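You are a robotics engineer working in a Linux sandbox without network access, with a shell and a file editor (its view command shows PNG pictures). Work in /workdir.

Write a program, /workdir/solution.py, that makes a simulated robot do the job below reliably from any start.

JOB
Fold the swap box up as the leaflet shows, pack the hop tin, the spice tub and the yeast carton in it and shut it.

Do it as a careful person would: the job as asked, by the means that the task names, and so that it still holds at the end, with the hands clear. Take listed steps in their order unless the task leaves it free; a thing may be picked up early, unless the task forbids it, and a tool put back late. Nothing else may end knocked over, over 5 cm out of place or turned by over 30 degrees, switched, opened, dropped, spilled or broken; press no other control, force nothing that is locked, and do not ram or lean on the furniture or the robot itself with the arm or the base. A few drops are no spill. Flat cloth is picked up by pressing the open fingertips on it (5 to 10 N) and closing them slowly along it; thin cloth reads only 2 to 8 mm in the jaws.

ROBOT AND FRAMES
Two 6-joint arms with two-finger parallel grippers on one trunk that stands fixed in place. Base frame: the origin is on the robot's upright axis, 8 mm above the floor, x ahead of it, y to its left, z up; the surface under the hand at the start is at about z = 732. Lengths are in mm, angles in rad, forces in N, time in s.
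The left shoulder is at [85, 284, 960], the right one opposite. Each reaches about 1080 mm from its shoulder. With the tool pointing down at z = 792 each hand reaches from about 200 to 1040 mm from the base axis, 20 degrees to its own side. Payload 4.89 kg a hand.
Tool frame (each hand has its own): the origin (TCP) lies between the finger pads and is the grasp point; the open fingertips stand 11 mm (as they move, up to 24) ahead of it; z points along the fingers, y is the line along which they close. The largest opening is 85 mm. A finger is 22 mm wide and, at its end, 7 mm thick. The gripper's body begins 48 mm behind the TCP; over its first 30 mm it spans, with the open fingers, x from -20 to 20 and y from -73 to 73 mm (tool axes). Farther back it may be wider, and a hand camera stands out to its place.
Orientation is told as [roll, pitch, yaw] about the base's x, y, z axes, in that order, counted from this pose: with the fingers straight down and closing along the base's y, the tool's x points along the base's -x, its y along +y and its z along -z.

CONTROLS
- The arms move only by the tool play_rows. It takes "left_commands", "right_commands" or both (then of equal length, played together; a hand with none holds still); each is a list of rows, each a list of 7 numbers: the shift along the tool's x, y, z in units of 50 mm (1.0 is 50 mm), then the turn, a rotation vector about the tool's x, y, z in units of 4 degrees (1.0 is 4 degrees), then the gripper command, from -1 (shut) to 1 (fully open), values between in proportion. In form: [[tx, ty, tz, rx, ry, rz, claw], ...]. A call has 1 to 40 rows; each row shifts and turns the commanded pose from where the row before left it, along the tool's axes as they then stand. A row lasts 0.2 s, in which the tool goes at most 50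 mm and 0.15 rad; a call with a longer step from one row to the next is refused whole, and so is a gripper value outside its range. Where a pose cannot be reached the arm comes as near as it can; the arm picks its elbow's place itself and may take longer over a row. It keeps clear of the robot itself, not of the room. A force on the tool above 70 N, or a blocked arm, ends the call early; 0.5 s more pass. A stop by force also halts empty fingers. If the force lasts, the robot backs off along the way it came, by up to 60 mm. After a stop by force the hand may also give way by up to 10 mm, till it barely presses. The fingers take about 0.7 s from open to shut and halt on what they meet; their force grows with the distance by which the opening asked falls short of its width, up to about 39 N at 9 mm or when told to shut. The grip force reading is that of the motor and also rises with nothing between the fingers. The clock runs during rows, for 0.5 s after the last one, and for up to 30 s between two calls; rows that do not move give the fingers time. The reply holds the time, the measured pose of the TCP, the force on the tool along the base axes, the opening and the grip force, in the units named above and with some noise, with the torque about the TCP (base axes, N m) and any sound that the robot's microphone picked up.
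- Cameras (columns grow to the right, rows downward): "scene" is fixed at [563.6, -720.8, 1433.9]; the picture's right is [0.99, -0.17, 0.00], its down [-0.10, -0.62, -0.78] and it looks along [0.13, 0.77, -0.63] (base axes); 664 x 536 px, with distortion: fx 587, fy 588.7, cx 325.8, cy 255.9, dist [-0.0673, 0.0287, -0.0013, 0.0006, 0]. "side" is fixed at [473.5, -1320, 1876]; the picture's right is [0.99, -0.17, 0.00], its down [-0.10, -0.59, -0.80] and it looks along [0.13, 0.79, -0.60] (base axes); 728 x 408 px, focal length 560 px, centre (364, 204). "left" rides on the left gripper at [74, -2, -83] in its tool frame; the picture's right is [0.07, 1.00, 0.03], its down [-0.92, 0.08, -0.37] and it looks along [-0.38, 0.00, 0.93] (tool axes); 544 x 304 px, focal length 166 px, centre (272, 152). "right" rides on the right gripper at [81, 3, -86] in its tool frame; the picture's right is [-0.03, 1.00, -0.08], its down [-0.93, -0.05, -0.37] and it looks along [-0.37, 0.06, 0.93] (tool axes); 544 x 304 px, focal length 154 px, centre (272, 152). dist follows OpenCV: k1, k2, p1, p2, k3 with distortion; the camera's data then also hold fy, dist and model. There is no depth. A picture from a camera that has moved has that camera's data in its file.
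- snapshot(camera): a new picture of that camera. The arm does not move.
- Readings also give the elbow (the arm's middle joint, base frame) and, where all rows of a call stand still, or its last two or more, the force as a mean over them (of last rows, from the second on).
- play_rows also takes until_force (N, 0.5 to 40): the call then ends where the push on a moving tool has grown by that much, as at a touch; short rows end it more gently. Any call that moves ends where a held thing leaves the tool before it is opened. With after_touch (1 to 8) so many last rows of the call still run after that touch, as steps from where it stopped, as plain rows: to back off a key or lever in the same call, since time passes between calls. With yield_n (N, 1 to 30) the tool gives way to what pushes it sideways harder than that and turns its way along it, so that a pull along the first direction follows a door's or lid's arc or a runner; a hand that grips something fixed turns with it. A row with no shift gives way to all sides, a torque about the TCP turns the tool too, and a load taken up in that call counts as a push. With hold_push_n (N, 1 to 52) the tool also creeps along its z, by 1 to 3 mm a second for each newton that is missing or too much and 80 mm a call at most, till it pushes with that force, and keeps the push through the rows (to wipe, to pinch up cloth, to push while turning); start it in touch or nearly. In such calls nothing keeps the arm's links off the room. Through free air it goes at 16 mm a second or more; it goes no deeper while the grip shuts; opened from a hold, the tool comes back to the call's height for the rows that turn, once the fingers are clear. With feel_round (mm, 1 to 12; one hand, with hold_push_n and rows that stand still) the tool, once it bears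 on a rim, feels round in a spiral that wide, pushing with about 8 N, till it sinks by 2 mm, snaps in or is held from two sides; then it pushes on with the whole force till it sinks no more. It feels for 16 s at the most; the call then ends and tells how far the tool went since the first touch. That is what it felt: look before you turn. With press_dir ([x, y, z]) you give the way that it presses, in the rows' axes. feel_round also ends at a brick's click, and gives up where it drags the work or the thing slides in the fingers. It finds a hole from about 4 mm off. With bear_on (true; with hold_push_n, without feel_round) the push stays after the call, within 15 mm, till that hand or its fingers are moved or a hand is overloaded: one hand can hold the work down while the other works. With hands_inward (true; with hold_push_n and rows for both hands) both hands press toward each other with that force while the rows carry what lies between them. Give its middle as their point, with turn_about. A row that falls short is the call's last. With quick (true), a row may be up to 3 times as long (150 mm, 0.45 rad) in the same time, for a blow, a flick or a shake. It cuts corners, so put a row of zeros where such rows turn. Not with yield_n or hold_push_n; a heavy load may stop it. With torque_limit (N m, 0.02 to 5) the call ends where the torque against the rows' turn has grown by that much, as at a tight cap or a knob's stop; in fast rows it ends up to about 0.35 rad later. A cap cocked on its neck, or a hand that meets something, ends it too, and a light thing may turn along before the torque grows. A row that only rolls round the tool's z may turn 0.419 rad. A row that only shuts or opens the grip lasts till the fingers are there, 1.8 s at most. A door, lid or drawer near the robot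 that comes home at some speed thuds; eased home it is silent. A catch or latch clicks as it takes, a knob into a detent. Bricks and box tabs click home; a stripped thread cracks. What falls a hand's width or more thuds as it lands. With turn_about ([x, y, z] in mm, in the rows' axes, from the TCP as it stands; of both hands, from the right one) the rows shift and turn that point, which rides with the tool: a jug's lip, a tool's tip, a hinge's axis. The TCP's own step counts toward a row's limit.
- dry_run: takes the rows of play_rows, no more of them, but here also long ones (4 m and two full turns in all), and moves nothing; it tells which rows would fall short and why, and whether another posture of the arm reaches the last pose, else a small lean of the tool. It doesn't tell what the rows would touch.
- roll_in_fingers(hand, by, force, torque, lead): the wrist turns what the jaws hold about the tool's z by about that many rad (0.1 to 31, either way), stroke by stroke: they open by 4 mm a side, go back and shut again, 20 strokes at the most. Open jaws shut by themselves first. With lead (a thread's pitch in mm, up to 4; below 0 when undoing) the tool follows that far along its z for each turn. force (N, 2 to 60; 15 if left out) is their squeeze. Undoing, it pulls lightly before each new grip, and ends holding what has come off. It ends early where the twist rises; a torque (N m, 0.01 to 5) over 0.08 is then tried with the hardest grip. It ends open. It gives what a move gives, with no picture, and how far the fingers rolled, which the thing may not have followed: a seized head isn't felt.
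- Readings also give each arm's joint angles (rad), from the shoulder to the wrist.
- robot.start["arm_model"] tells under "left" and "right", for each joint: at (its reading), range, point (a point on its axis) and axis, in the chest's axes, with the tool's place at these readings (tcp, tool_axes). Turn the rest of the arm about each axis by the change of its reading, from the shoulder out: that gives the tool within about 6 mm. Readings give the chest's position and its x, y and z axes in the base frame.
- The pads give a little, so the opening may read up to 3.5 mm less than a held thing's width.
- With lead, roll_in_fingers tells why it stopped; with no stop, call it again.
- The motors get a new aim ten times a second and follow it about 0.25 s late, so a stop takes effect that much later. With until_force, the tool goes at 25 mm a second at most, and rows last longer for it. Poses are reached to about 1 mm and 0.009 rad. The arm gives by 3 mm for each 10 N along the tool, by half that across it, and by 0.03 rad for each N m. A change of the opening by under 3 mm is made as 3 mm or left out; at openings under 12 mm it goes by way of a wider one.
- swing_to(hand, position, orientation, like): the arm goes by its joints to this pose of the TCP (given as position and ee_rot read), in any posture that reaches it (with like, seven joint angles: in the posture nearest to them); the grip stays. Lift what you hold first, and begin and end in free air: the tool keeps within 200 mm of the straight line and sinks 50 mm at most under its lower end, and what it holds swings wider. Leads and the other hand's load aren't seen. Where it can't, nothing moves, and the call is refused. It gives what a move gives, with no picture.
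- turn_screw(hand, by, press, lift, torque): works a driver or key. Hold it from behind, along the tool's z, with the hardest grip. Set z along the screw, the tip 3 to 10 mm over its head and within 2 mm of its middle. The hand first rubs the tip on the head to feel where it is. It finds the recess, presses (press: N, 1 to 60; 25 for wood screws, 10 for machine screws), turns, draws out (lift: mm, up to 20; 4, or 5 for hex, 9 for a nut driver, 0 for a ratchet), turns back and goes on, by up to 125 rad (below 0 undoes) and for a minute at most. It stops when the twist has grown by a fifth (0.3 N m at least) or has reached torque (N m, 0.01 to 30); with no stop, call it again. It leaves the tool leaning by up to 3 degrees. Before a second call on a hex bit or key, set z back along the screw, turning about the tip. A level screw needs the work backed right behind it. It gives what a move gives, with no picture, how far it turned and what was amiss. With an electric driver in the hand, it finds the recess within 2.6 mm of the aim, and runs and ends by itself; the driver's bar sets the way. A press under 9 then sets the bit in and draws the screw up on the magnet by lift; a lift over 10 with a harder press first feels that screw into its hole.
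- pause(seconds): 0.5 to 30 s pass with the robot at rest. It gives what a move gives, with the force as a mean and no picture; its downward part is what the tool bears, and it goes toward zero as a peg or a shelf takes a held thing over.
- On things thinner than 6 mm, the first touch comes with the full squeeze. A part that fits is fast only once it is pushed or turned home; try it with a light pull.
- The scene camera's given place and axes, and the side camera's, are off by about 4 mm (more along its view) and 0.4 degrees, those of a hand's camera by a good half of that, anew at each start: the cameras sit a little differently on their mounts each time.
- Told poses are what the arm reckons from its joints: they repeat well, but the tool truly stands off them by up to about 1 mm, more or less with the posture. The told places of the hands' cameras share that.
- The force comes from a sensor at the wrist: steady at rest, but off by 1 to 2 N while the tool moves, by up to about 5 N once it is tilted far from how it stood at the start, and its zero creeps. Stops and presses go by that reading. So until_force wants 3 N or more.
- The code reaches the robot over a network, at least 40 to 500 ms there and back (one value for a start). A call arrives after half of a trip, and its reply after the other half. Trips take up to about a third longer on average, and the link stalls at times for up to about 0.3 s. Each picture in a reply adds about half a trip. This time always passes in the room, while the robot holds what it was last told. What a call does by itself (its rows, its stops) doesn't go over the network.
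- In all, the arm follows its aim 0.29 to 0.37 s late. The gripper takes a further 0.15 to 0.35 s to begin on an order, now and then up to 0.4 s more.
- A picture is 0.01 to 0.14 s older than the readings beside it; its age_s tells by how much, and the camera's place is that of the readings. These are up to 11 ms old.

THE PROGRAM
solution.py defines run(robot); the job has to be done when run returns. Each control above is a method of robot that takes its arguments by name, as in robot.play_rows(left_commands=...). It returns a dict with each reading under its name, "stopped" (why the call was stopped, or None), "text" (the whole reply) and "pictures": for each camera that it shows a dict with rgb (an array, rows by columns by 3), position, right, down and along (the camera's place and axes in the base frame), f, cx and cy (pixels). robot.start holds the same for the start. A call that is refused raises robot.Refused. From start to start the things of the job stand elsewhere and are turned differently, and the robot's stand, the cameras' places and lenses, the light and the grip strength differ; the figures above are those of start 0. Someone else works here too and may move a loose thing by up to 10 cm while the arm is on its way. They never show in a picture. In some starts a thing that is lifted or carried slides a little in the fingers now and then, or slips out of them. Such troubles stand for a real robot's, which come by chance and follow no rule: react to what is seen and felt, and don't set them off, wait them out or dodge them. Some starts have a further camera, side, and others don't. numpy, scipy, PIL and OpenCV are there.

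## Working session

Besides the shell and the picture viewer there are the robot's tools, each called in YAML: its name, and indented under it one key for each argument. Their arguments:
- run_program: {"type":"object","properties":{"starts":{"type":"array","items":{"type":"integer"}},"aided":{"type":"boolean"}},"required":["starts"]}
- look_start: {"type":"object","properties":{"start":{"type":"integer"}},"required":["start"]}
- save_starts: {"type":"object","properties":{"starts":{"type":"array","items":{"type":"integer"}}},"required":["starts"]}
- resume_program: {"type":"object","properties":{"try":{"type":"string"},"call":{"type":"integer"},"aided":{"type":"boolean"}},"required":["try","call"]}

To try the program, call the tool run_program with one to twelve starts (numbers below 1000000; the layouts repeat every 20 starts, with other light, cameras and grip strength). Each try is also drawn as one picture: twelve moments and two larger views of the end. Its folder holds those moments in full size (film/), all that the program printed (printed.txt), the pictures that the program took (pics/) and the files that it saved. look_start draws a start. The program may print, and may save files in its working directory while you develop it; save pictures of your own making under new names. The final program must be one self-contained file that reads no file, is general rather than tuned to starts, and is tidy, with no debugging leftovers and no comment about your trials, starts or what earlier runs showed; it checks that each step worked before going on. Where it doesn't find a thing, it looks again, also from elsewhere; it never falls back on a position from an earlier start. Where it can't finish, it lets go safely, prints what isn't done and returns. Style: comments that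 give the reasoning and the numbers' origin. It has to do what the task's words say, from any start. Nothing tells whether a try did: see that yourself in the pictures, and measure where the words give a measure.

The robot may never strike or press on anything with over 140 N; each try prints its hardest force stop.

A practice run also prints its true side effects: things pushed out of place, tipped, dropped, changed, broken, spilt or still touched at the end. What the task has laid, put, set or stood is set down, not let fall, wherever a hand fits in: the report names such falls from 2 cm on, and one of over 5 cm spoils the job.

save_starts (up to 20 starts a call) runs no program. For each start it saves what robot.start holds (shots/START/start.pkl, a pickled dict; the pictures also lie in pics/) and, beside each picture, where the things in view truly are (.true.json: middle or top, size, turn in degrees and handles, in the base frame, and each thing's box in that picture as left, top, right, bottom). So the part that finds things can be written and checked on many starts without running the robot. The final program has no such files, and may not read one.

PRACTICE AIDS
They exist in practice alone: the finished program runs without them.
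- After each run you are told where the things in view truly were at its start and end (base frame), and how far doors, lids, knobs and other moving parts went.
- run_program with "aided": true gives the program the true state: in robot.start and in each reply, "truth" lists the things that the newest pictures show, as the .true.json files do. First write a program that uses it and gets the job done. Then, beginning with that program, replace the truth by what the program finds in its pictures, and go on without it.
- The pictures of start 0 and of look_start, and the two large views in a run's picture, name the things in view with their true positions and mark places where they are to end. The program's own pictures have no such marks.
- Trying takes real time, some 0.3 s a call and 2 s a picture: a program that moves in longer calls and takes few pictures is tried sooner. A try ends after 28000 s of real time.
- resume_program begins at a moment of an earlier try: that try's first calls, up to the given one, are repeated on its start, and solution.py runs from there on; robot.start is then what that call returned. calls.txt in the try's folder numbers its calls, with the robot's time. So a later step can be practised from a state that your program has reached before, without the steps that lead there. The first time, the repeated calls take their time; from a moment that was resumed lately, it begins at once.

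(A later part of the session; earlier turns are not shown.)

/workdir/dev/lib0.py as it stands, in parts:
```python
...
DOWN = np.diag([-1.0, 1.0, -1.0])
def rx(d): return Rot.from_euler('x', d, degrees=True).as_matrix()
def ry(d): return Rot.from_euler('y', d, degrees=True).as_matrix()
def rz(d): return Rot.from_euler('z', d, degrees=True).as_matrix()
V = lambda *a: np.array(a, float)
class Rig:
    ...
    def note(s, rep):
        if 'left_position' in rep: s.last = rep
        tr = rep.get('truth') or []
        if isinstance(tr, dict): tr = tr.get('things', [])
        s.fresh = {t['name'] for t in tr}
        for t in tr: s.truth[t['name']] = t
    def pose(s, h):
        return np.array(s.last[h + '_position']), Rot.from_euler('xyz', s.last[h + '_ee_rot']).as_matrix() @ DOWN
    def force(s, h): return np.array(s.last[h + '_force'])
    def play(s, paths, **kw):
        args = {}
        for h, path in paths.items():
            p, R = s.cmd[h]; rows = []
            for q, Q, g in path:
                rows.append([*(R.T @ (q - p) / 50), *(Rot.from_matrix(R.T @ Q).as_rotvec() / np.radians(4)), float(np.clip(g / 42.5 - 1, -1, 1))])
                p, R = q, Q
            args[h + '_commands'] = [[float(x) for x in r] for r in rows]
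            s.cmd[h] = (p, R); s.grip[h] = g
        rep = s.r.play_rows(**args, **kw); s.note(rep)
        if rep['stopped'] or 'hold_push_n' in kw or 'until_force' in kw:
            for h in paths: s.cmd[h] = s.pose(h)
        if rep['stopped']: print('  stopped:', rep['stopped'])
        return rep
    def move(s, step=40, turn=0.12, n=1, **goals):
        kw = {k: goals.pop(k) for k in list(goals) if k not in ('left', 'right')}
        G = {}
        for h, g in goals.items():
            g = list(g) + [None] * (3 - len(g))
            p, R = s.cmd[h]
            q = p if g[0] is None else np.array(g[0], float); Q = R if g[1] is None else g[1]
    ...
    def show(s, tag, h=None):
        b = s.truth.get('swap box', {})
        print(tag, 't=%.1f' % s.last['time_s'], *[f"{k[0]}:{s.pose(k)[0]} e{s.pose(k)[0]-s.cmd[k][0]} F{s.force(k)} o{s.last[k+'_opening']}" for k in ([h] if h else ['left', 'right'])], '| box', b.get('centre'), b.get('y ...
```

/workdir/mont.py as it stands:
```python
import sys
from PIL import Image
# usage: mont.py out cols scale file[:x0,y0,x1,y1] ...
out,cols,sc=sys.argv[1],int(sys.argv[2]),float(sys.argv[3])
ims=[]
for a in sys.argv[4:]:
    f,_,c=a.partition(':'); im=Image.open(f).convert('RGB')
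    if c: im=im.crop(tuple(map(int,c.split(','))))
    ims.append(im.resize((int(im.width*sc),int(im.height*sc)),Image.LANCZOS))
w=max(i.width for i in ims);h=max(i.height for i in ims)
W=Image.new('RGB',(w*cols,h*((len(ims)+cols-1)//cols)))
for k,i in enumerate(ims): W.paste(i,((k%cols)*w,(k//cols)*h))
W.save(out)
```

View /workdir/pics/m.png

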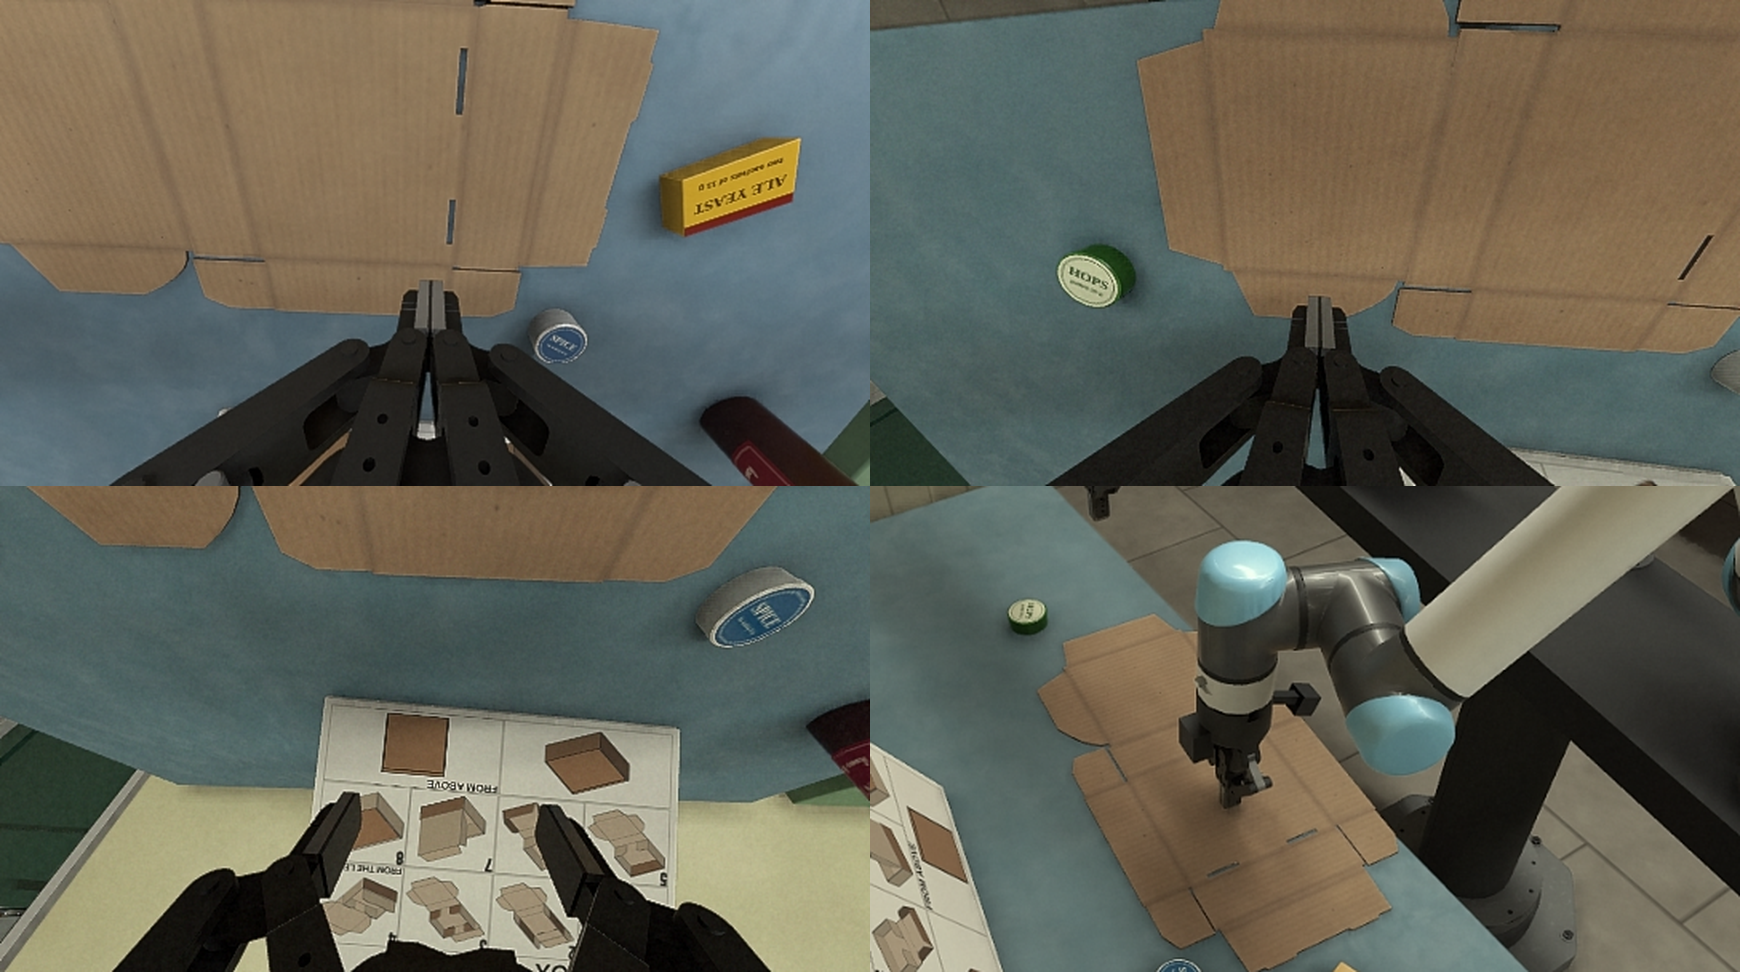

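```bash
cd /workdir && cat > dev/e2.py <<'E'
def run(robot):
    g = Rig(robot)
    b = g.truth['swap box']; c = np.array(b['centre']); B = rz(179.7)
    W = lambda x, y, z: c + B @ V(x, y, z)
    snap = lambda cam: g.note(robot.snapshot(camera=cam))
    # top views
    g.move(left=(c + V(40, 110, 100), ry(21) @ DOWN, 0), right=(c + V(40, -230, 100), ry(21) @ DOWN, 0))
    snap('left'); snap('right')
    g.move(left=(W(-60, -150, 40), DOWN), right=(W(160, 40, 40), rz(-90) @ DOWN))
    g.move(left=(W(-60, -150, 0),), step=2, until_force=4); g.show('L touch', 'left')
    g.move(left=(g.cmd['left'][0] - V(0, 0, 6),))
    g.move(right=(W(160, 40, 0),), step=2, until_force=4); g.show('R touch', 'right')
    zt = g.pose('right')[0][2]
    z0 = zt - c[2] + 0.6
    g.move(right=(W(160, 40, z0),)); g.show('up', 'right')
    g.move(right=(W(135, 40, z0),), step=2, until_force=3); g.show('edge', 'right')
    p = B.T @ (g.pose('right')[0] - c); print(p)
    snap('right')
    r = 53 - 2.0
    for a in [0, 5, 10, 15, 20, 30, 40, 50]:
        t = np.radians(a)
        g.move(right=(W(p[0] - 53 + r * np.cos(t), 40, z0 + r * np.sin(t)),), step=3); g.show(f'a{a}', 'right')
    snap('right'); snap('scene')
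    g.move(right=(g.cmd['right'][0] + B @ V(40, 0, 0),), step=10); g.show('off', 'right')
    g.note(robot.pause(seconds=3)); g.show('wait', 'right')
    g.note(robot.pause(seconds=10)); g.show('wait', 'right')
    snap('scene')
E
cat dev/lib0.py dev/e2.py > solution.py
```

```text
(no output)
```

run_program:
  starts: [9]
  aided: true

```text
start 9: the program ran to its end; ended at 51 s after 24 calls; force stops 0; side effects: hb swap box inner is still touched; picture: runs/003_start9/film.png
truly, at the start (base frame, mm): swap box middle [573.0, 107.0, 744.0], turned 180.0 degrees; hop tin middle [662.0, -287.0, 752.0], turned 64.0 degrees; swap box inside top [573.0, 105.0, 745.0], turned 180.0 degrees; spice tub middle [723.0, 284.0, 754.0], turned 62.0 degrees; yeast carton middle [584.0, 375.0, 753.0], turned -66.0 degrees; swap box left lid wing middle [675.0, -108.0, 744.0], turned to 0.0 degrees (shut 90.0, open 0.0); winter ale bottle middle [835.0, 510.0, 858.0], turned 62.0 degrees; swap box lid flap middle [572.0, -203.0, 744.0], turned to 0.0 degrees (shut 90.0, open 0.0); swap box lid middle [572.0, -105.0, 744.0], turned to 0.0 degrees (shut 90.0, open 0.0); swap box left back ear middle [686.0, -1.0, 744.0], turned to 0.0 degrees (shut 90.0, open 0.0); swap box back wall middle [573.0, -2.0, 744.0], turned to -0.0 degrees (shut 90.0, open 0.0); swap box right lid wing middle [470.0, -107.0, 744.0], turned to 0.0 degrees (shut 90.0, open 0.0); swap box inner wall middle [574.0, 274.0, 744.0], turned to -0.0 degrees (shut 90.0, open 0.0); swap box wall top middle [574.0, 245.0, 744.0], turned to -0.0 degrees (shut 90.0, open 0.0); swap box right back ear middle [460.0, 0.0, 744.0], turned to 0.0 degrees (shut 90.0, open 0.0); swap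 box front wall middle [574.0, 215.0, 744.0], turned to -0.0 degrees (shut 90.0, open 0.0)
truly, at the end (base frame, mm): swap box middle [577.0, 106.0, 744.0], turned -179.0 degrees; hop tin middle [662.0, -287.0, 752.0], turned 64.0 degrees; swap box inside top [577.0, 104.0, 745.0], turned -179.0 degrees; spice tub middle [723.0, 284.0, 754.0], turned 62.0 degrees; yeast carton middle [584.0, 375.0, 753.0], turned -66.0 degrees; swap box wall top middle [575.0, 244.0, 744.0], turned to -0.0 degrees (shut 90.0, open 0.0); swap box inner wall middle [574.0, 274.0, 744.0], turned to 0.1 degrees (shut 90.0, open 0.0); swap box left front ear middle [688.0, 215.0, 744.0], turned to -0.0 degrees (shut 90.0, open 0.0); swap box front wall middle [575.0, 214.0, 744.0], turned to -0.1 degrees (shut 90.0, open 0.0); swap box right side middle [464.0, 104.0, 744.0], turned to -0.0 degrees (shut 90.0, open 0.0); swap box right back ear middle [465.0, -3.0, 744.0], turned to 0.0 degrees (shut 90.0, open 0.0); swap box right front ear middle [462.0, 212.0, 744.0], turned to -0.0 degrees (shut 90.0, open 0.0); swap box left side middle [690.0, 107.0, 744.0], turned to 0.0 degrees (shut 90.0, open 0.0); swap box back wall middle [578.0, -2.0, 744.0], turned to -0.0 degrees (shut 90.0, open 0.0); swap box right lid wing middle [477.0, -110.0, 744.0], turned to -0.0 degrees (shut 90.0, open 0.0); swap box lid middle [580.0, -105.0, 744.0], turned to 0.0 degrees (shut 90.0, open 0.0)
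truly, parts that move: swap box left lid wing turns from 90 (shut) to 0 (open) degrees: 0 at the start, 0 to 0 on the way, 0 at the end; swap box lid flap turns from 90 (shut) to 0 (open) degrees: 0 at the start, 0 to 0 on the way, 0 at the end; swap box lid turns from 90 (shut) to 0 (open) degrees: 0 at the start, 0 to 0.1 on the way, 0 at the end; swap box left back ear turns from 90 (shut) to 0 (open) degrees: 0 at the start, 0 to 0 on the way, 0 at the end; swap box back wall turns from 90 (shut) to 0 (open) degrees: -0 at the start, -0 to -0 on the way, -0 at the end; swap box right lid wing turns from 90 (shut) to 0 (open) degrees: 0 at the start, 0 to 0 on the way, -0 at the end; swap box inner wall turns from 90 (shut) to 0 (open) degrees: -0 at the start, -0 to 0.1 on the way, 0.1 at the end; swap box wall top turns from 90 (shut) to 0 (open) degrees: -0 at the start, -0 to -0 on the way, -0 at the end
ight hand): the force on the tool changed by as much as was asked; the commanded pose now lies on the row's line, as far along as the tool got
edge t=20.2 r:[421.2  67.4 745.1] e[0. 0. 0.] F[-0.8  0.3 -0.4] o0.0 | box [574.0, 107.0, 744.0] 180.0 0 bw=-0 fw=-0 iw=0 lbe=0? lfe=0 llw=0? ls=0 l=0 lf=0? rbe=0 rfe=0 rlw=-0 rs=-0 wt=-0
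[151.6  40.4   1.1]
a0 t=22.0 r:[423.3  67.7 744.1] e[ 0.1 -0.1 -0.9] F[-1.1 -0.6 -0.4] o0.0 | box [575.0, 106.0, 744.0] -180.0 0 bw=-0 fw=-0 iw=0 lbe=0? lfe=0 llw=0? ls=0 l=0 lf=0? rbe=0 rfe=0 rlw=-0 rs=-0 wt=-0
a5 t=23.5 r:[423.   68.  748.8] e[-0.4  0.2 -0.6] F[-0.1 -0.3 -0.2] o0.0 | box [575.0, 106.0, 744.0] -180.0 0 bw=-0 fw=-0 iw=0 lbe=0? lfe=-0 llw=0? ls=0 l=0 lf=0? rbe=0 rfe=0 rlw=-0 rs=-0 wt=-0
a10 t=24.9 r:[424.   68.1 753.4] e[ 0.   0.3 -0.5] F[-0.4 -0.4 -0.2] o0.0 | box [576.0, 106.0, 744.0] -180.0 0 bw=-0 fw=-0 iw=0 lbe=0? lfe=-0 llw=0? ls=0 l=0 lf=0? rbe=0 rfe=0 rlw=-0 rs=-0 wt=-0
a15 t=26.4 r:[424.9  67.5 757.5] e[-0.  -0.3 -0.7] F[-0.5 -0.1 -0.7] o0.0 | box [576.0, 106.0, 744.0] -179.0 0 bw=-0 fw=-0 iw=0 lbe=0? lfe=-0 llw=0? ls=0 l=0 lf=0? rbe=0 rfe=0 rlw=-0 rs=-0 wt=-0
a20 t=27.9 r:[426.7  68.4 762.1] e[ 0.4  0.6 -0.3] F[-0.4 -0.3 -0.4] o0.0 | box [577.0, 106.0, 744.0] -179.0 0 bw=-0 fw=-0 iw=0 lbe=0? lfe=-0 llw=0? ls=0 l=0 lf=0? rbe=0 rfe=0 rlw=-0 rs=-0 wt=-0
a30 t=29.5 r:[430.7  68.2 770.4] e[ 0.7  0.5 -0.1] F[-0.5 -0.5 -0.5] o0.0 | box [577.0, 106.0, 744.0] -179.0 0 bw=-0 fw=-0 iw=0 lbe=0? lfe=-0 llw=0? ls=0 l=0 lf=0? rbe=0 rfe=0 rlw=-0 rs=-0 wt=-0
a40 t=31.2 r:[435.4  67.8 777.3] e[ 0.3  0.1 -0.5] F[-0.8  0.2 -0.3] o0.0 | box [577.0, 106.0, 744.0] -179.0 0 bw=-0 fw=-0 iw=0 lbe=0? lfe=-0 llw=0? ls=0 l=0 lf=0? rbe=0 rfe=-0 rlw=-0 rs=-0 wt=-0
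a50 t=32.9 r:[441.5  68.5 783.2] e[ 0.1  0.8 -0.9] F[-0.3  0.1 -0.4] o0.0 | box [577.0, 106.0, 744.0] -179.0 0 bw=-0 fw=-0 iw=0 lbe=0? lfe=-0 llw=0? ls=0 l=0 lf=0? rbe=0 rfe=-0 rlw=-0 rs=-0 wt=-0
off t=35.9 r:[401.9  67.8 783.9] e[ 0.5 -0.1 -0.2] F[ 0.1 -0.3  0. ] o0.0 | box [577.0, 106.0, 744.0] -179.0 0 bw=-0 fw=-0 iw=0 lbe=0? lfe=-0 llw=0? ls=0 l=0 lf=0? rbe=0 rfe=-0 rlw=-0 rs=-0 wt=-0
wait t=39.8 r:[401.9  67.9 783.9] e[ 0.5  0.  -0.2] F[ 0.3  0.  -0.1] o0.0 | box [577.0, 106.0, 744.0] -179.0 0 bw=-0 fw=-0 iw=0 lbe=0? lfe=-0 llw=0? ls=0 l=0 lf=0? rbe=0 rfe=-0 rlw=-0 rs=-0 wt=-0
wait t=50.7 r:[401.9  67.9 783.9] e[ 0.5  0.  -0.2] F[ 0.4 -0.1  0. ] o0.0 | box [577.0, 106.0, 744.0] -179.0 0 bw=-0 fw=-0 iw=0 lbe=0? lfe=-0 llw=0? ls=0 l=0 lf=0? rbe=0 rfe=-0 rlw=-0 rs=-0 wt=-0
```

```bash
cd /workdir && ls runs/003_start9/pics && cat > vis.py <<'E'
import json,numpy as np,cv2
from PIL import Image
def load(f):
    d=json.load(open(f[:-4]+'.json')); d={k:(np.array(v,float) if isinstance(v,list) else v) for k,v in d.items()}
    d['rgb']=np.array(Image.open(f).convert('RGB')); return d
def project(p,P):
    q=(np.asarray(P,float)-p['position'])@np.array([p['right'],p['down'],p['along']]).T
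    x,y=q[...,0]/q[...,2],q[...,1]/q[...,2]
    if 'dist' in p:
        k1,k2,p1,p2,k3=p['dist']; r=x*x+y*y; s=1+k1*r+k2*r*r+k3*r**3
        x,y=x*s+2*p1*x*y+p2*(r+2*x*x),y*s+p1*(r+2*y*y)+2*p2*x*y
    uv=np.stack([p['f']*x+p['cx'],p.get('fy',p['f'])*y+p['cy']],-1)
    uv[q[...,2]<1]=-1e4
    return uv
E
python3 - <<'E'
from vis import *
import glob
a=np.radians(179.7);B=np.array([[np.cos(a),-np.sin(a),0],[np.sin(a),np.cos(a),0],[0,0,1]]);c=np.array([573,107,745.2])
S=3
ys=np.arange(-210,350,1/S);xs=np.arange(-155,155,1/S)
X,Y=np.meshgrid(xs,ys,indexing='ij');P=np.stack([X,Y,0*X],-1)@B.T+c
outs=[]
for f in ['runs/003_start9/pics/002_left.png','runs/003_start9/pics/003_right.png']:
    p=load(f);uv=project(p,P).astype(np.float32)-0.5
    outs.append(cv2.remap(p['rgb'],uv[...,0],uv[...,1],cv2.INTER_CUBIC))
o=np.where((Y<60)[...,None],outs[0],outs[1]).copy()
for y in range(-200,350,50):
    for x in range(-150,151,50):
        cv2.drawMarker(o,(int((y+210)*S),int((x+155)*S)),(255,0,0),cv2.MARKER_CROSS,8)
    cv2.putText(o,str(y),(int((y+210)*S),12),0,0.45,(255,255,0))
Image.fromarray(o).save('pics/m.png')
E
```

```text
000_left.json
000_left.png
000_right.json
000_right.png
000_scene.json
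000_scene.png
000_side.json
000_side.png
002_left.json
002_left.png
003_right.json
003_right.png
012_right.json
012_right.png
023_right.json
023_right.png
025_scene.json
025_scene.png
031_scene.json
031_scene.png
```

View /workdir/pics/m.png

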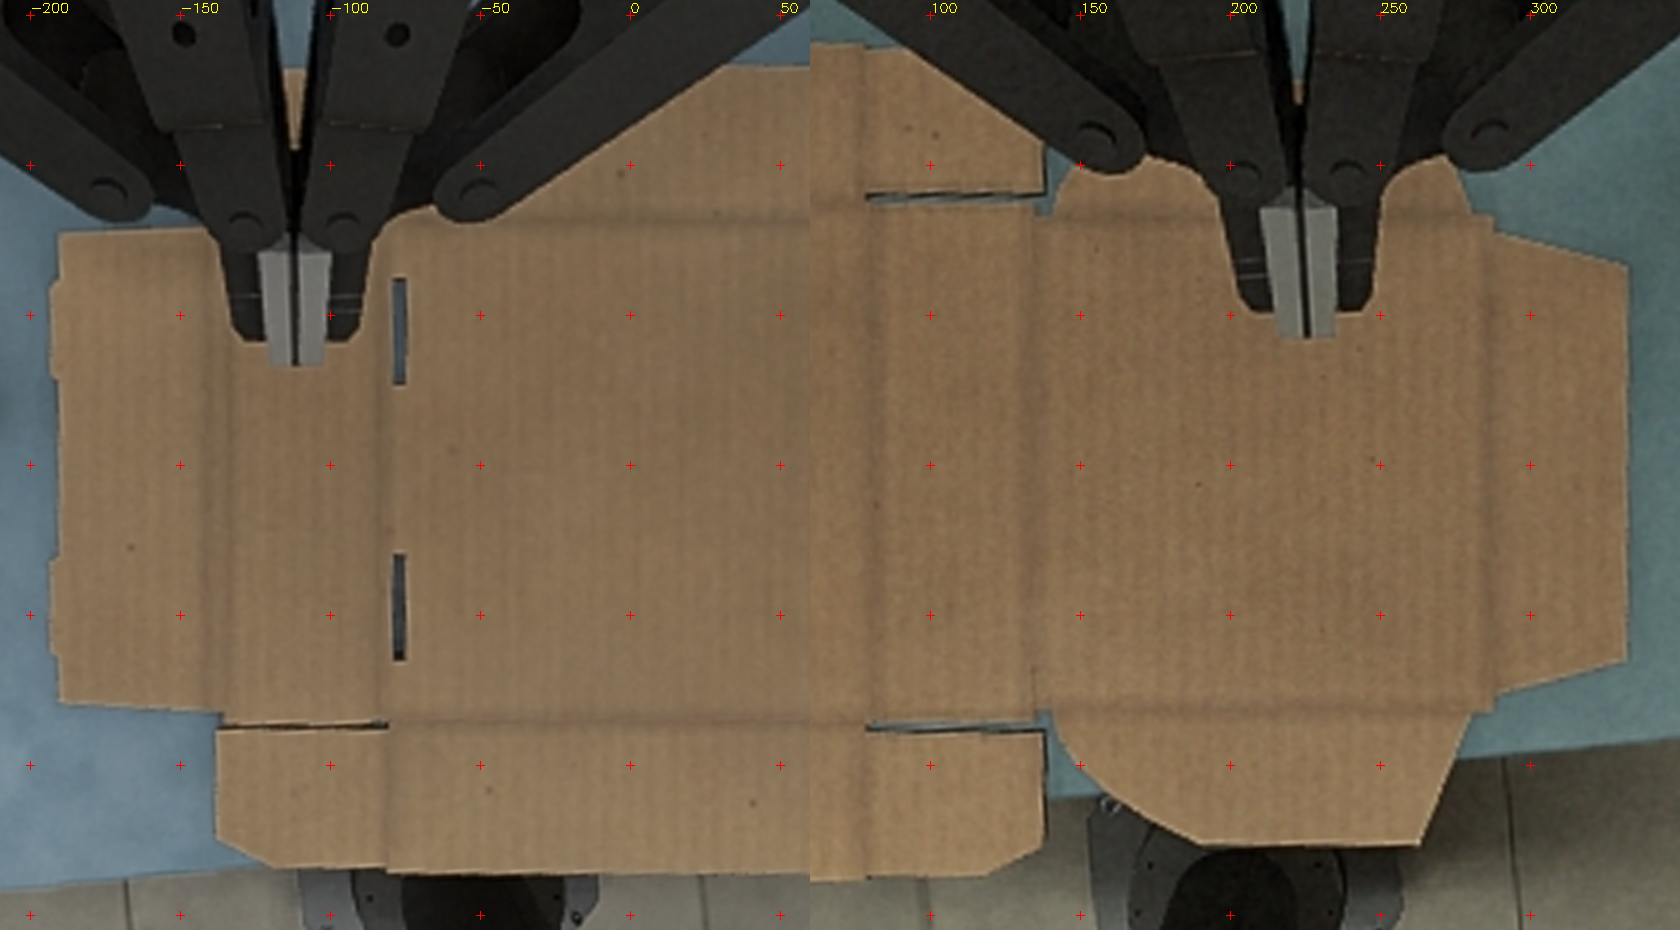

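```bash
cd /workdir && cat >> dev/lib0.py <<'E'

import builtins
def print(*a):
    with open('log.txt', 'a') as f: builtins.print(*a, file=f)
E
sed -i "s/print('  stopped:', rep\['stopped'\])/print('  stopped:', rep['stopped'][:90])/" dev/lib0.py
cat > dev/e3.py <<'E'
def run(robot):
    g = Rig(robot)
    b = g.truth['swap box']; c = np.array(b['centre']); B = rz(b['yaw'])
    W = lambda x, y, z: c + B @ V(x, y, z)
    snap = lambda cam: g.note(robot.snapshot(camera=cam))
    sc = robot.start['pictures']['scene']
    home = g.pose('right')
    P = sc['position'] + 380 * sc['along'] + 90 * sc['down']
    z = sc['down'] / np.linalg.norm(sc['down']); x = np.cross(sc['right'], z); x /= np.linalg.norm(x)
    R = np.array([x, np.cross(z, x), z]).T
    g.move(right=(home[0] + V(0, 0, 200),))
    g.move(right=(P, R, 85)); snap('scene'); print(g.pose('right')[0].tolist(), g.pose('right')[1].tolist())
    g.move(right=(P, R, 0)); snap('scene')
    g.move(right=(P, R @ rz(90), 0)); snap('scene'); print(g.pose('right')[0].tolist(), g.pose('right')[1].tolist())
    g.move(right=(home[0] + V(0, 0, 200), home[1]))
    Y = B @ rz(180)
    g.move(left=(W(-50, -20, 60), Y @ rx(-15) @ rz(90) @ DOWN, 85), right=(W(160, 120, 150), Y @ rz(-90) @ DOWN))
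    g.move(left=(W(-35, -20, 30), Y @ rx(-15) @ rz(-90) @ DOWN, 85))
    g.move(left=(W(-35, -20, 0),), step=2, until_force=4); g.show('L touch', 'left')
    g.move(left=(g.cmd['left'][0] - V(0, 0, 10),)); g.show('L press', 'left')
    Rr = Y @ rz(90) @ DOWN
    g.move(right=(W(160, 0, 40), Rr)); g.show('R', 'right')
    g.move(right=(W(160, 0, 15),), step=2, until_force=4); g.show('R touch', 'right')
    zt = g.pose('right')[0][2]
    z0 = zt - c[2] + 0.8
    g.move(right=(W(160, 0, z0),)); g.show('up', 'right')
    g.move(right=(W(140, 0, z0),), step=2, until_force=3); g.show('edge', 'right')
    p = B.T @ (g.pose('right')[0] - c); print(p)
    r = 53 - 1.5
    for a in [0, 3, 6, 10, 15, 20, 30, 40, 50]:
        t = np.radians(a)
        g.move(right=(W(p[0] - 53 + r * np.cos(t), 0, z0 + r * np.sin(t)),), step=3); g.show(f'a{a}', 'right')
    snap('right'); snap('scene')
    g.move(right=(g.cmd['right'][0] + B @ V(40, 0, 0),), step=10); g.show('off', 'right')
    g.note(robot.pause(seconds=3)); g.show('wait', 'right')
    g.note(robot.pause(seconds=10)); g.show('wait', 'right')
E
cat dev/lib0.py dev/e3.py > solution.py
```

```text
(no output)
```

run_program:
  starts: [3]
  aided: true

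```text
start 3: the program ran to its end; ended at 78 s after 30 calls; force stops 0; side effects: hb swap box is still touched; picture: runs/004_start3/film.png
truly, at the start (base frame, mm): swap box middle [568.0, 27.0, 751.0], turned -160.0 degrees; hop tin middle [487.0, 363.0, 760.0], turned 44.0 degrees; swap box inside top [568.0, 25.0, 753.0], turned -160.0 degrees; spice tub middle [503.0, -379.0, 760.0], turned 165.0 degrees; yeast carton middle [632.0, 408.0, 760.0], turned -14.0 degrees; marmalade jar middle [679.0, 524.0, 804.0], turned -156.0 degrees; swap box back wall middle [605.0, -75.0, 751.0], turned to -0.0 degrees (shut 90.0, open 0.0); swap box lid middle [641.0, -171.0, 751.0], turned to 0.0 degrees (shut 90.0, open 0.0); swap box right lid wing middle [546.0, -210.0, 751.0], turned to 0.0 degrees (shut 90.0, open 0.0); swap box right back ear middle [499.0, -113.0, 751.0], turned to 0.0 degrees (shut 90.0, open 0.0); swap box left lid wing middle [738.0, -139.0, 751.0], turned to 0.0 degrees (shut 90.0, open 0.0); swap box left back ear middle [711.0, -35.0, 751.0], turned to 0.0 degrees (shut 90.0, open 0.0); swap box lid flap middle [675.0, -263.0, 751.0], turned to 0.0 degrees (shut 90.0, open 0.0); swap box right side middle [462.0, -12.0, 751.0], turned to -0.0 degrees (shut 90.0, open 0.0); swap box left side middle [674.0, 66.0, 751.0], turned to -0.0 degrees (shut 90.0, open 0.0); disc case middle [917.0, 465.0, 812.0], turned -127.0 degrees
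truly, at the end (base frame, mm): swap box middle [572.0, 28.0, 751.0], turned -160.0 degrees; hop tin middle [487.0, 363.0, 760.0], turned 44.0 degrees; swap box inside top [573.0, 27.0, 753.0], turned -160.0 degrees; spice tub middle [503.0, -379.0, 760.0], turned 165.0 degrees; yeast carton middle [632.0, 408.0, 760.0], turned -14.0 degrees; swap box right side middle [466.0, -11.0, 751.0], turned to -0.0 degrees (shut 90.0, open 0.0); swap box left side middle [678.0, 67.0, 751.0], turned to 0.0 degrees (shut 90.0, open 0.0); swap box front wall middle [535.0, 130.0, 751.0], turned to -0.0 degrees (shut 90.0, open 0.0); swap box left front ear middle [641.0, 168.0, 751.0], turned to 0.0 degrees (shut 90.0, open 0.0); swap box wall top middle [524.0, 158.0, 751.0], turned to -0.0 degrees (shut 90.0, open 0.0); swap box back wall middle [609.0, -73.0, 751.0], turned to -0.0 degrees (shut 90.0, open 0.0); swap box right front ear middle [429.0, 90.0, 751.0], turned to 0.0 degrees (shut 90.0, open 0.0); swap box right back ear middle [503.0, -112.0, 751.0], turned to 0.0 degrees (shut 90.0, open 0.0); swap box left back ear middle [715.0, -34.0, 751.0], turned to 0.0 degrees (shut 90.0, open 0.0); swap box inner wall middle [514.0, 185.0, 751.0], turned to -0.0 degrees (shut 90.0, open 0.0); swap box right lid wing middle [550.0, -209.0, 751.0], turned to 0.0 degrees (shut 90.0, open 0.0)
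truly, parts that move: swap box back wall turns from 90 (shut) to 0 (open) degrees: -0 at the start, -0 to -0 on the way, -0 at the end; swap box lid turns from 90 (shut) to 0 (open) degrees: 0 at the start, 0 to 0 on the way, 0 at the end; swap box right lid wing turns from 90 (shut) to 0 (open) degrees: 0 at the start, 0 to 0 on the way, 0 at the end; swap box right back ear turns from 90 (shut) to 0 (open) degrees: 0 at the start, 0 to 0 on the way, 0 at the end; swap box left lid wing turns from 90 (shut) to 0 (open) degrees: 0 at the start, 0 to 0 on the way, 0 at the end; swap box left back ear turns from 90 (shut) to 0 (open) degrees: 0 at the start, 0 to 0 on the way, 0 at the end; swap box lid flap turns from 90 (shut) to 0 (open) degrees: 0 at the start, 0 to 0 on the way, 0 at the end; swap box right side turns from 90 (shut) to 0 (open) degrees: -0 at the start, -0 to -0 on the way, -0 at the end
```

```bash
cd /workdir; d=$(ls -d runs/* | tail -1); ls $d $d/pics | tr '\n' ' '; cut -c1-250 $d/log.txt
```

```text
runs/004_start3: calls.txt film film.png log.txt pics printed.txt solution.py  runs/004_start3/pics: 000_left.json 000_left.png 000_right.json 000_right.png 000_scene.json 000_scene.png 000_side.json 000_side.png 004_scene.json 004_scene.png 006_scene.json 006_scene.png 008_scene.json 008_scene.png 033_right.json 033_right.png 034_scene.json 034_scene.png [835.4, -243.1, 1275.8] [[-0.3985419821554977, 0.690250201217955, 0.6039196537438899], [0.3795540990366819, 0.7235705610523746, -0.5765278216034372], [-0.834926927559544, -0.0005503607223179552, -0.5503605388643482]]
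[835.7, -243.5, 1275.6] [[0.6897920319330479, 0.39610151848490927, 0.6060449981112184], [0.7240048015635054, -0.3796932260562614, -0.5758907026511006], [0.0019999986666669467, 0.8360243065491209, -0.5486887632022325]]
  stopped: stopped in row 10 (left hand): the force on the tool changed by as much as was asked; the 
L touch t=31.9 l:[594.6  58.1 766. ] e[0. 0. 0.] F[-0.4  0.1  1.3] o85.2 | box [568.0, 27.0, 751.0] -160.0 0 bw=0 fw=0 iw=-0 lbe=0 lfe=0 llw=0? ls=0 l=0? lf=0? rbe=0 rfe=0 rlw=0 rs=-0 wt=-0
L press t=33.1 l:[594.7  58.1 765.3] e[0.1 0.  9.3] F[-5.8  1.5 21.8] o85.6 | box [568.0, 27.0, 751.0] -160.0 0 bw=0 fw=0 iw=-0 lbe=0 lfe=0 llw=0? ls=0 l=0? lf=0? rbe=0 rfe=0 rlw=0 rs=0 wt=-0
R t=39.6 r:[416.9 -27.8 789.7] e[-0.7 -0.1 -1.3] F[ 1.  -0.2 -0.1] o0.0 | box [568.0, 27.0, 751.0] -160.0 0 bw=0 fw=0 iw=-0 lbe=0 lfe=0 llw=0? ls=0 l=0? lf=0? rbe=0 rfe=-0 rlw=-0 rs=0 wt=-0
  stopped: stopped in row 11 (right hand): the force on the tool changed by as much as was asked; the
R touch t=42.6 r:[416.1 -27.9 773.3] e[0. 0. 0.] F[0.7 0.  1.5] o0.0 | box [568.0, 27.0, 751.0] -160.0 0 bw=0 fw=0 iw=-0 lbe=0 lfe=0 llw=0? ls=0 l=0? lf=0? rbe=0 rfe=-0 rlw=-0 rs=0 wt=-0
up t=43.9 r:[418.4 -27.9 773.4] e[ 0.8 -0.2 -0.7] F[-0.2  0.1  0.1] o0.0 | box [568.0, 27.0, 751.0] -160.0 0 bw=0 fw=0 iw=-0 lbe=0 lfe=0 llw=0? ls=0 l=0? lf=0? rbe=0 rfe=-0 rlw=-0 rs=0 wt=-0
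  stopped: stopped in row 10 (right hand): the force on the tool changed by as much as was asked; the
edge t=47.1 r:[436.6 -21.1 775.6] e[0. 0. 0.] F[1.5 0.2 3.3] o0.0 | box [572.0, 28.0, 751.0] -160.0 0 bw=-0 fw=0 iw=-0 lbe=0 lfe=0 llw=0? ls=0 l=0? lf=0? rbe=0 rfe=0 rlw=0 rs=-0 wt=-0
[139.9   0.3  24.6]
a0 t=48.4 r:[436.6 -21.1 775.1] e[-1.3 -0.8  1. ] F[-2.2 -1.5  6.6] o0.0 | box [572.0, 28.0, 751.0] -160.0 0 bw=-0 fw=0 iw=-0 lbe=0 lfe=0 llw=0? ls=0 l=0? lf=0? rbe=0 rfe=0 rlw=0 rs=-0 wt=-0
a3 t=49.6 r:[436.7 -21.1 775.8] e[-1.3 -0.8 -1. ] F[ 0.  -0.8  2.5] o0.0 | box [572.0, 28.0, 751.0] -160.0 0 bw=-0 fw=0 iw=-0 lbe=0 lfe=0 llw=0? ls=0 l=0? lf=0? rbe=0 rfe=0 rlw=0 rs=-0 wt=-0
a6 t=50.8 r:[437.5 -20.4 777.7] e[-0.7 -0.2 -1.8] F[ 0.2 -0.3 -0.3] o0.0 | box [572.0, 28.0, 751.0] -160.0 0 bw=-0 fw=0 iw=-0 lbe=0 lfe=0 llw=0? ls=0 l=0? lf=0? rbe=0 rfe=0 rlw=0 rs=-0 wt=-0
a10 t=52.3 r:[437.4 -20.4 780.9] e[-1.3 -0.3 -2.1] F[ 0.2 -0.7 -0.4] o0.0 | box [572.0, 28.0, 751.0] -160.0 0 bw=-0 fw=0 iw=-0 lbe=0 lfe=0 llw=0? ls=0 l=0? lf=0? rbe=0 rfe=0 rlw=0 rs=-0 wt=-0
a15 t=53.7 r:[438.1 -19.9 785.8] e[-1.5 -0.2 -1.6] F[ 0.7 -0.5 -0.4] o0.0 | box [572.0, 28.0, 751.0] -160.0 0 bw=-0 fw=0 iw=-0 lbe=0 lfe=0 llw=0? ls=0 l=0? lf=0? rbe=0 rfe=0 rlw=0 rs=-0 wt=-0
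a20 t=55.1 r:[439.1 -19.5 790. ] e[-1.7 -0.2 -1.7] F[ 0.8  0.  -0.6] o0.0 | box [572.0, 28.0, 751.0] -160.0 0 bw=-0 fw=0 iw=-0 lbe=0 lfe=0 llw=0? ls=0 l=0? lf=0? rbe=0 rfe=0 rlw=0 rs=-0 wt=-0
a30 t=56.8 r:[443.7 -18.1 798.3] e[-0.7 -0.1 -1.5] F[ 0.1 -0.4 -0.4] o0.0 | box [572.0, 28.0, 751.0] -160.0 0 bw=-0 fw=0 iw=-0 lbe=0 lfe=0 llw=0? ls=0 l=0? lf=0? rbe=0 rfe=0 rlw=0 rs=-0 wt=-0
a40 t=58.5 r:[447.9 -16.7 805.4] e[-1.3 -0.5 -1.8] F[ 0.2  0.  -0.1] o0.0 | box [572.0, 28.0, 751.0] -160.0 0 bw=-0 fw=0 iw=-0 lbe=0 lfe=0 llw=0? ls=0 l=0? lf=0? rbe=0 rfe=0 rlw=0 rs=-0 wt=-0
a50 t=60.1 r:[454.  -14.2 811.6] e[-1.2 -0.1 -2. ] F[-0.2 -0.8 -0.9] o0.0 | box [572.0, 28.0, 751.0] -160.0 0 bw=-0 fw=0 iw=-0 lbe=0 lfe=0 llw=0? ls=0 l=0? lf=0? rbe=0 rfe=0 rlw=0 rs=-0 wt=-0
off t=63.1 r:[416.9 -28.6 811.5] e[-0.7 -0.9 -2.1] F[ 0.7  0.3 -0.3] o0.0 | box [572.0, 28.0, 751.0] -160.0 0 bw=-0 fw=0 iw=-0 lbe=0 lfe=0 llw=0? ls=0 l=0? lf=0? rbe=0 rfe=0 rlw=0 rs=-0 wt=-0
wait t=66.9 r:[417.  -28.5 811.6] e[-0.6 -0.8 -2. ] F[ 0.8  0.3 -0.1] o0.0 | box [572.0, 28.0, 751.0] -160.0 0 bw=-0 fw=0 iw=-0 lbe=0 lfe=0 llw=0? ls=0 l=0? lf=0? rbe=0 rfe=0 rlw=0 rs=-0 wt=-0
wait t=77.8 r:[417.  -28.5 811.6] e[-0.6 -0.8 -2. ] F[ 0.7  0.3 -0.1] o0.0 | box [572.0, 28.0, 751.0] -160.0 0 bw=-0 fw=-0 iw=-0 lbe=0 lfe=0 llw=0? ls=0 l=0? lf=0? rbe=0 rfe=0 rlw=0 rs=-0 wt=-0
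```

```bash
cd /workdir && python3 - <<'E'
from vis import *
import ast
L=open('runs/004_start3/log.txt').read().split('\n')
def parse(l):
    i=l.index('] [')+1; return np.array(ast.literal_eval(l[:i])),np.array(ast.literal_eval(l[i+1:]))
outs=[]
S=3
for f,l,ax in [('004',0,1),('006',0,1),('008',1,0)]:
    p0,R=parse(L[l]); p=load(f'runs/004_start3/pics/{f}_scene.png')
    a=np.arange(-100,120,1/S) if ax==0 else np.arange(-85,85,1/S); z=np.arange(-270,40,1/S)
    Z,A=np.meshgrid(z,a,indexing='ij'); P=p0+Z[...,None]*R[:,2]+A[...,None]*R[:,ax]
    uv=project(p,P).astype(np.float32)-0.5
    o=cv2.remap(p['rgb'],uv[...,0],uv[...,1],cv2.INTER_CUBIC); o=(255*(o/255)**0.55).astype(np.uint8)
    for zz in range(-260,40,20):
        for aa in range(-100,120,20):
            cv2.drawMarker(o,(int((aa-a[0])*S),int((zz-z[0])*S)),(255,0,0) if aa and zz else (0,255,0),cv2.MARKER_CROSS,5)
        cv2.putText(o,str(zz),(0,int((zz-z[0])*S)),0,0.4,(255,255,0))
    outs.append(o); print(R.T@(p['position']-p0))
Image.fromarray(np.hstack(outs)).save('pics/m.png')
E
```

```text
[-3.80172171e+02 -3.72011861e-01 -9.10018230e+01]
[-3.80172171e+02 -3.72011861e-01 -9.10018230e+01]
[  0.56419427 380.24975212 -90.76336098]
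```

View /workdir/pics/m.png

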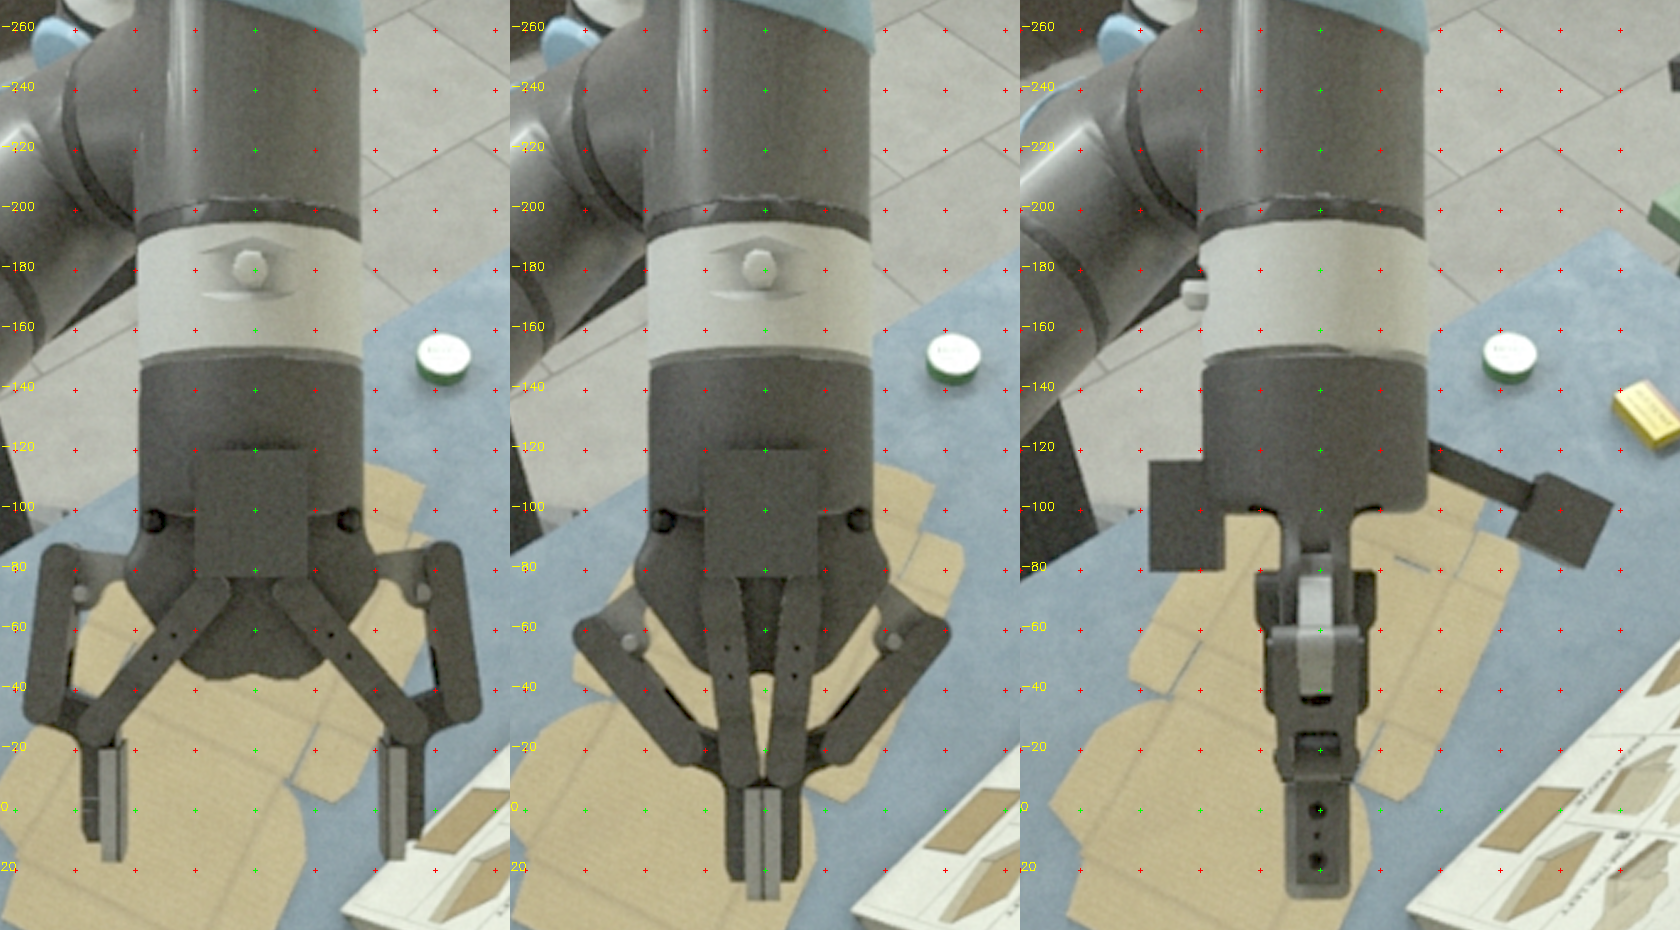

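```bash
cd /workdir
python3 - <<'E'
s=open('dev/lib0.py').read()
s=s.replace("""        args = {}
""","""        args = {}; begin = dict(s.cmd)
""")
s=s.replace("""        if rep['stopped'] or 'hold_push_n' in kw or 'until_force' in kw:
            for h in paths: s.cmd[h] = s.pose(h)
""","""        if rep['stopped']:
            for h, path in paths.items():
                m, M = s.pose(h); best = None; pts = [begin[h]] + [x[:2] for x in path]
                for (p, R), (q, Q) in zip(pts, pts[1:]):
                    d = q - p; t = np.clip((m - p) @ d / max(d @ d, 1e-9), 0, 1); e = np.linalg.norm(p + t * d - m)
                    if best is None or e < best[0]: best = (e, p + t * d, R @ Rot.from_rotvec(t * Rot.from_matrix(R.T @ Q).as_rotvec()).as_matrix())
                s.cmd[h] = best[1:] if "row's line" in rep['stopped'] else (m, M)
""")
open('dev/lib0.py','w').write(s)
E
cat > dev/e4.py <<'E'
def run(robot):
    g = Rig(robot)
    b = g.truth['swap box']; c = np.array(b['centre']); B = rz(b['yaw'])
    W = lambda x, y, z: c + B @ V(x, y, z)
    snap = lambda cam: g.note(robot.snapshot(camera=cam))
    def sh(tag):
        b = g.truth['swap box']
        print(tag, 'R', B.T @ (g.pose('right')[0] - c), 'e', B.T @ (g.pose('right')[0] - g.cmd['right'][0]), 'F', B.T @ g.force('right'), 'L', B.T @ (g.pose('left')[0] - c), 'F', B.T @ g.force('left'), 'box', B.T @ (np.array(b['centre']) - c), b['yaw'], 'rs', g.truth['swap box right side']['now'])
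    Y = B @ rz(180)
    g.move(left=(W(-50, -20, 60), Y @ rx(-15) @ rz(-90) @ DOWN, 85), right=(W(160, 120, 150), Y @ rz(90) @ DOWN, 0))
    g.move(left=(W(-35, -20, 30),))
    g.move(left=(W(-35, -20, 0),), step=2, until_force=4); sh('L touch')
    g.move(left=(g.cmd['left'][0] - V(2, 0, 10),)); sh('L press')
    Rr = Y @ rz(90) @ DOWN
    g.move(right=(W(160, -20, 40), Rr)); sh('R')
    g.move(right=(W(160, -20, 15),), step=2, until_force=4); sh('R touch')
    z0 = g.pose('right')[0][2] - c[2] + 0.5
    g.move(right=(W(160, -20, z0),)); sh('up')
    for x in np.arange(149, 138, -0.7):
        g.move(right=(W(x, -20, z0),), n=2); sh('x%.1f' % x)
        if (B.T @ g.force('right'))[0] > 5: break
    for a in [0, 1, 2, 3, 4, 6, 8, 10, 15, 20, 30, 40, 50]:
        t = np.radians(a)
        g.move(right=(W(x - 53 + 53 * np.cos(t), -20, z0 + 53 * np.sin(t)),), step=3); sh(f'a{a}')
    snap('right')
    g.move(right=(g.cmd['right'][0] + B @ V(40, 0, 0),), step=10); sh('off')
    g.note(robot.pause(seconds=3)); sh('wait')
    g.note(robot.pause(seconds=10)); sh('wait')
E
cat dev/lib0.py dev/e4.py > solution.py
```

```text
(no output)
```

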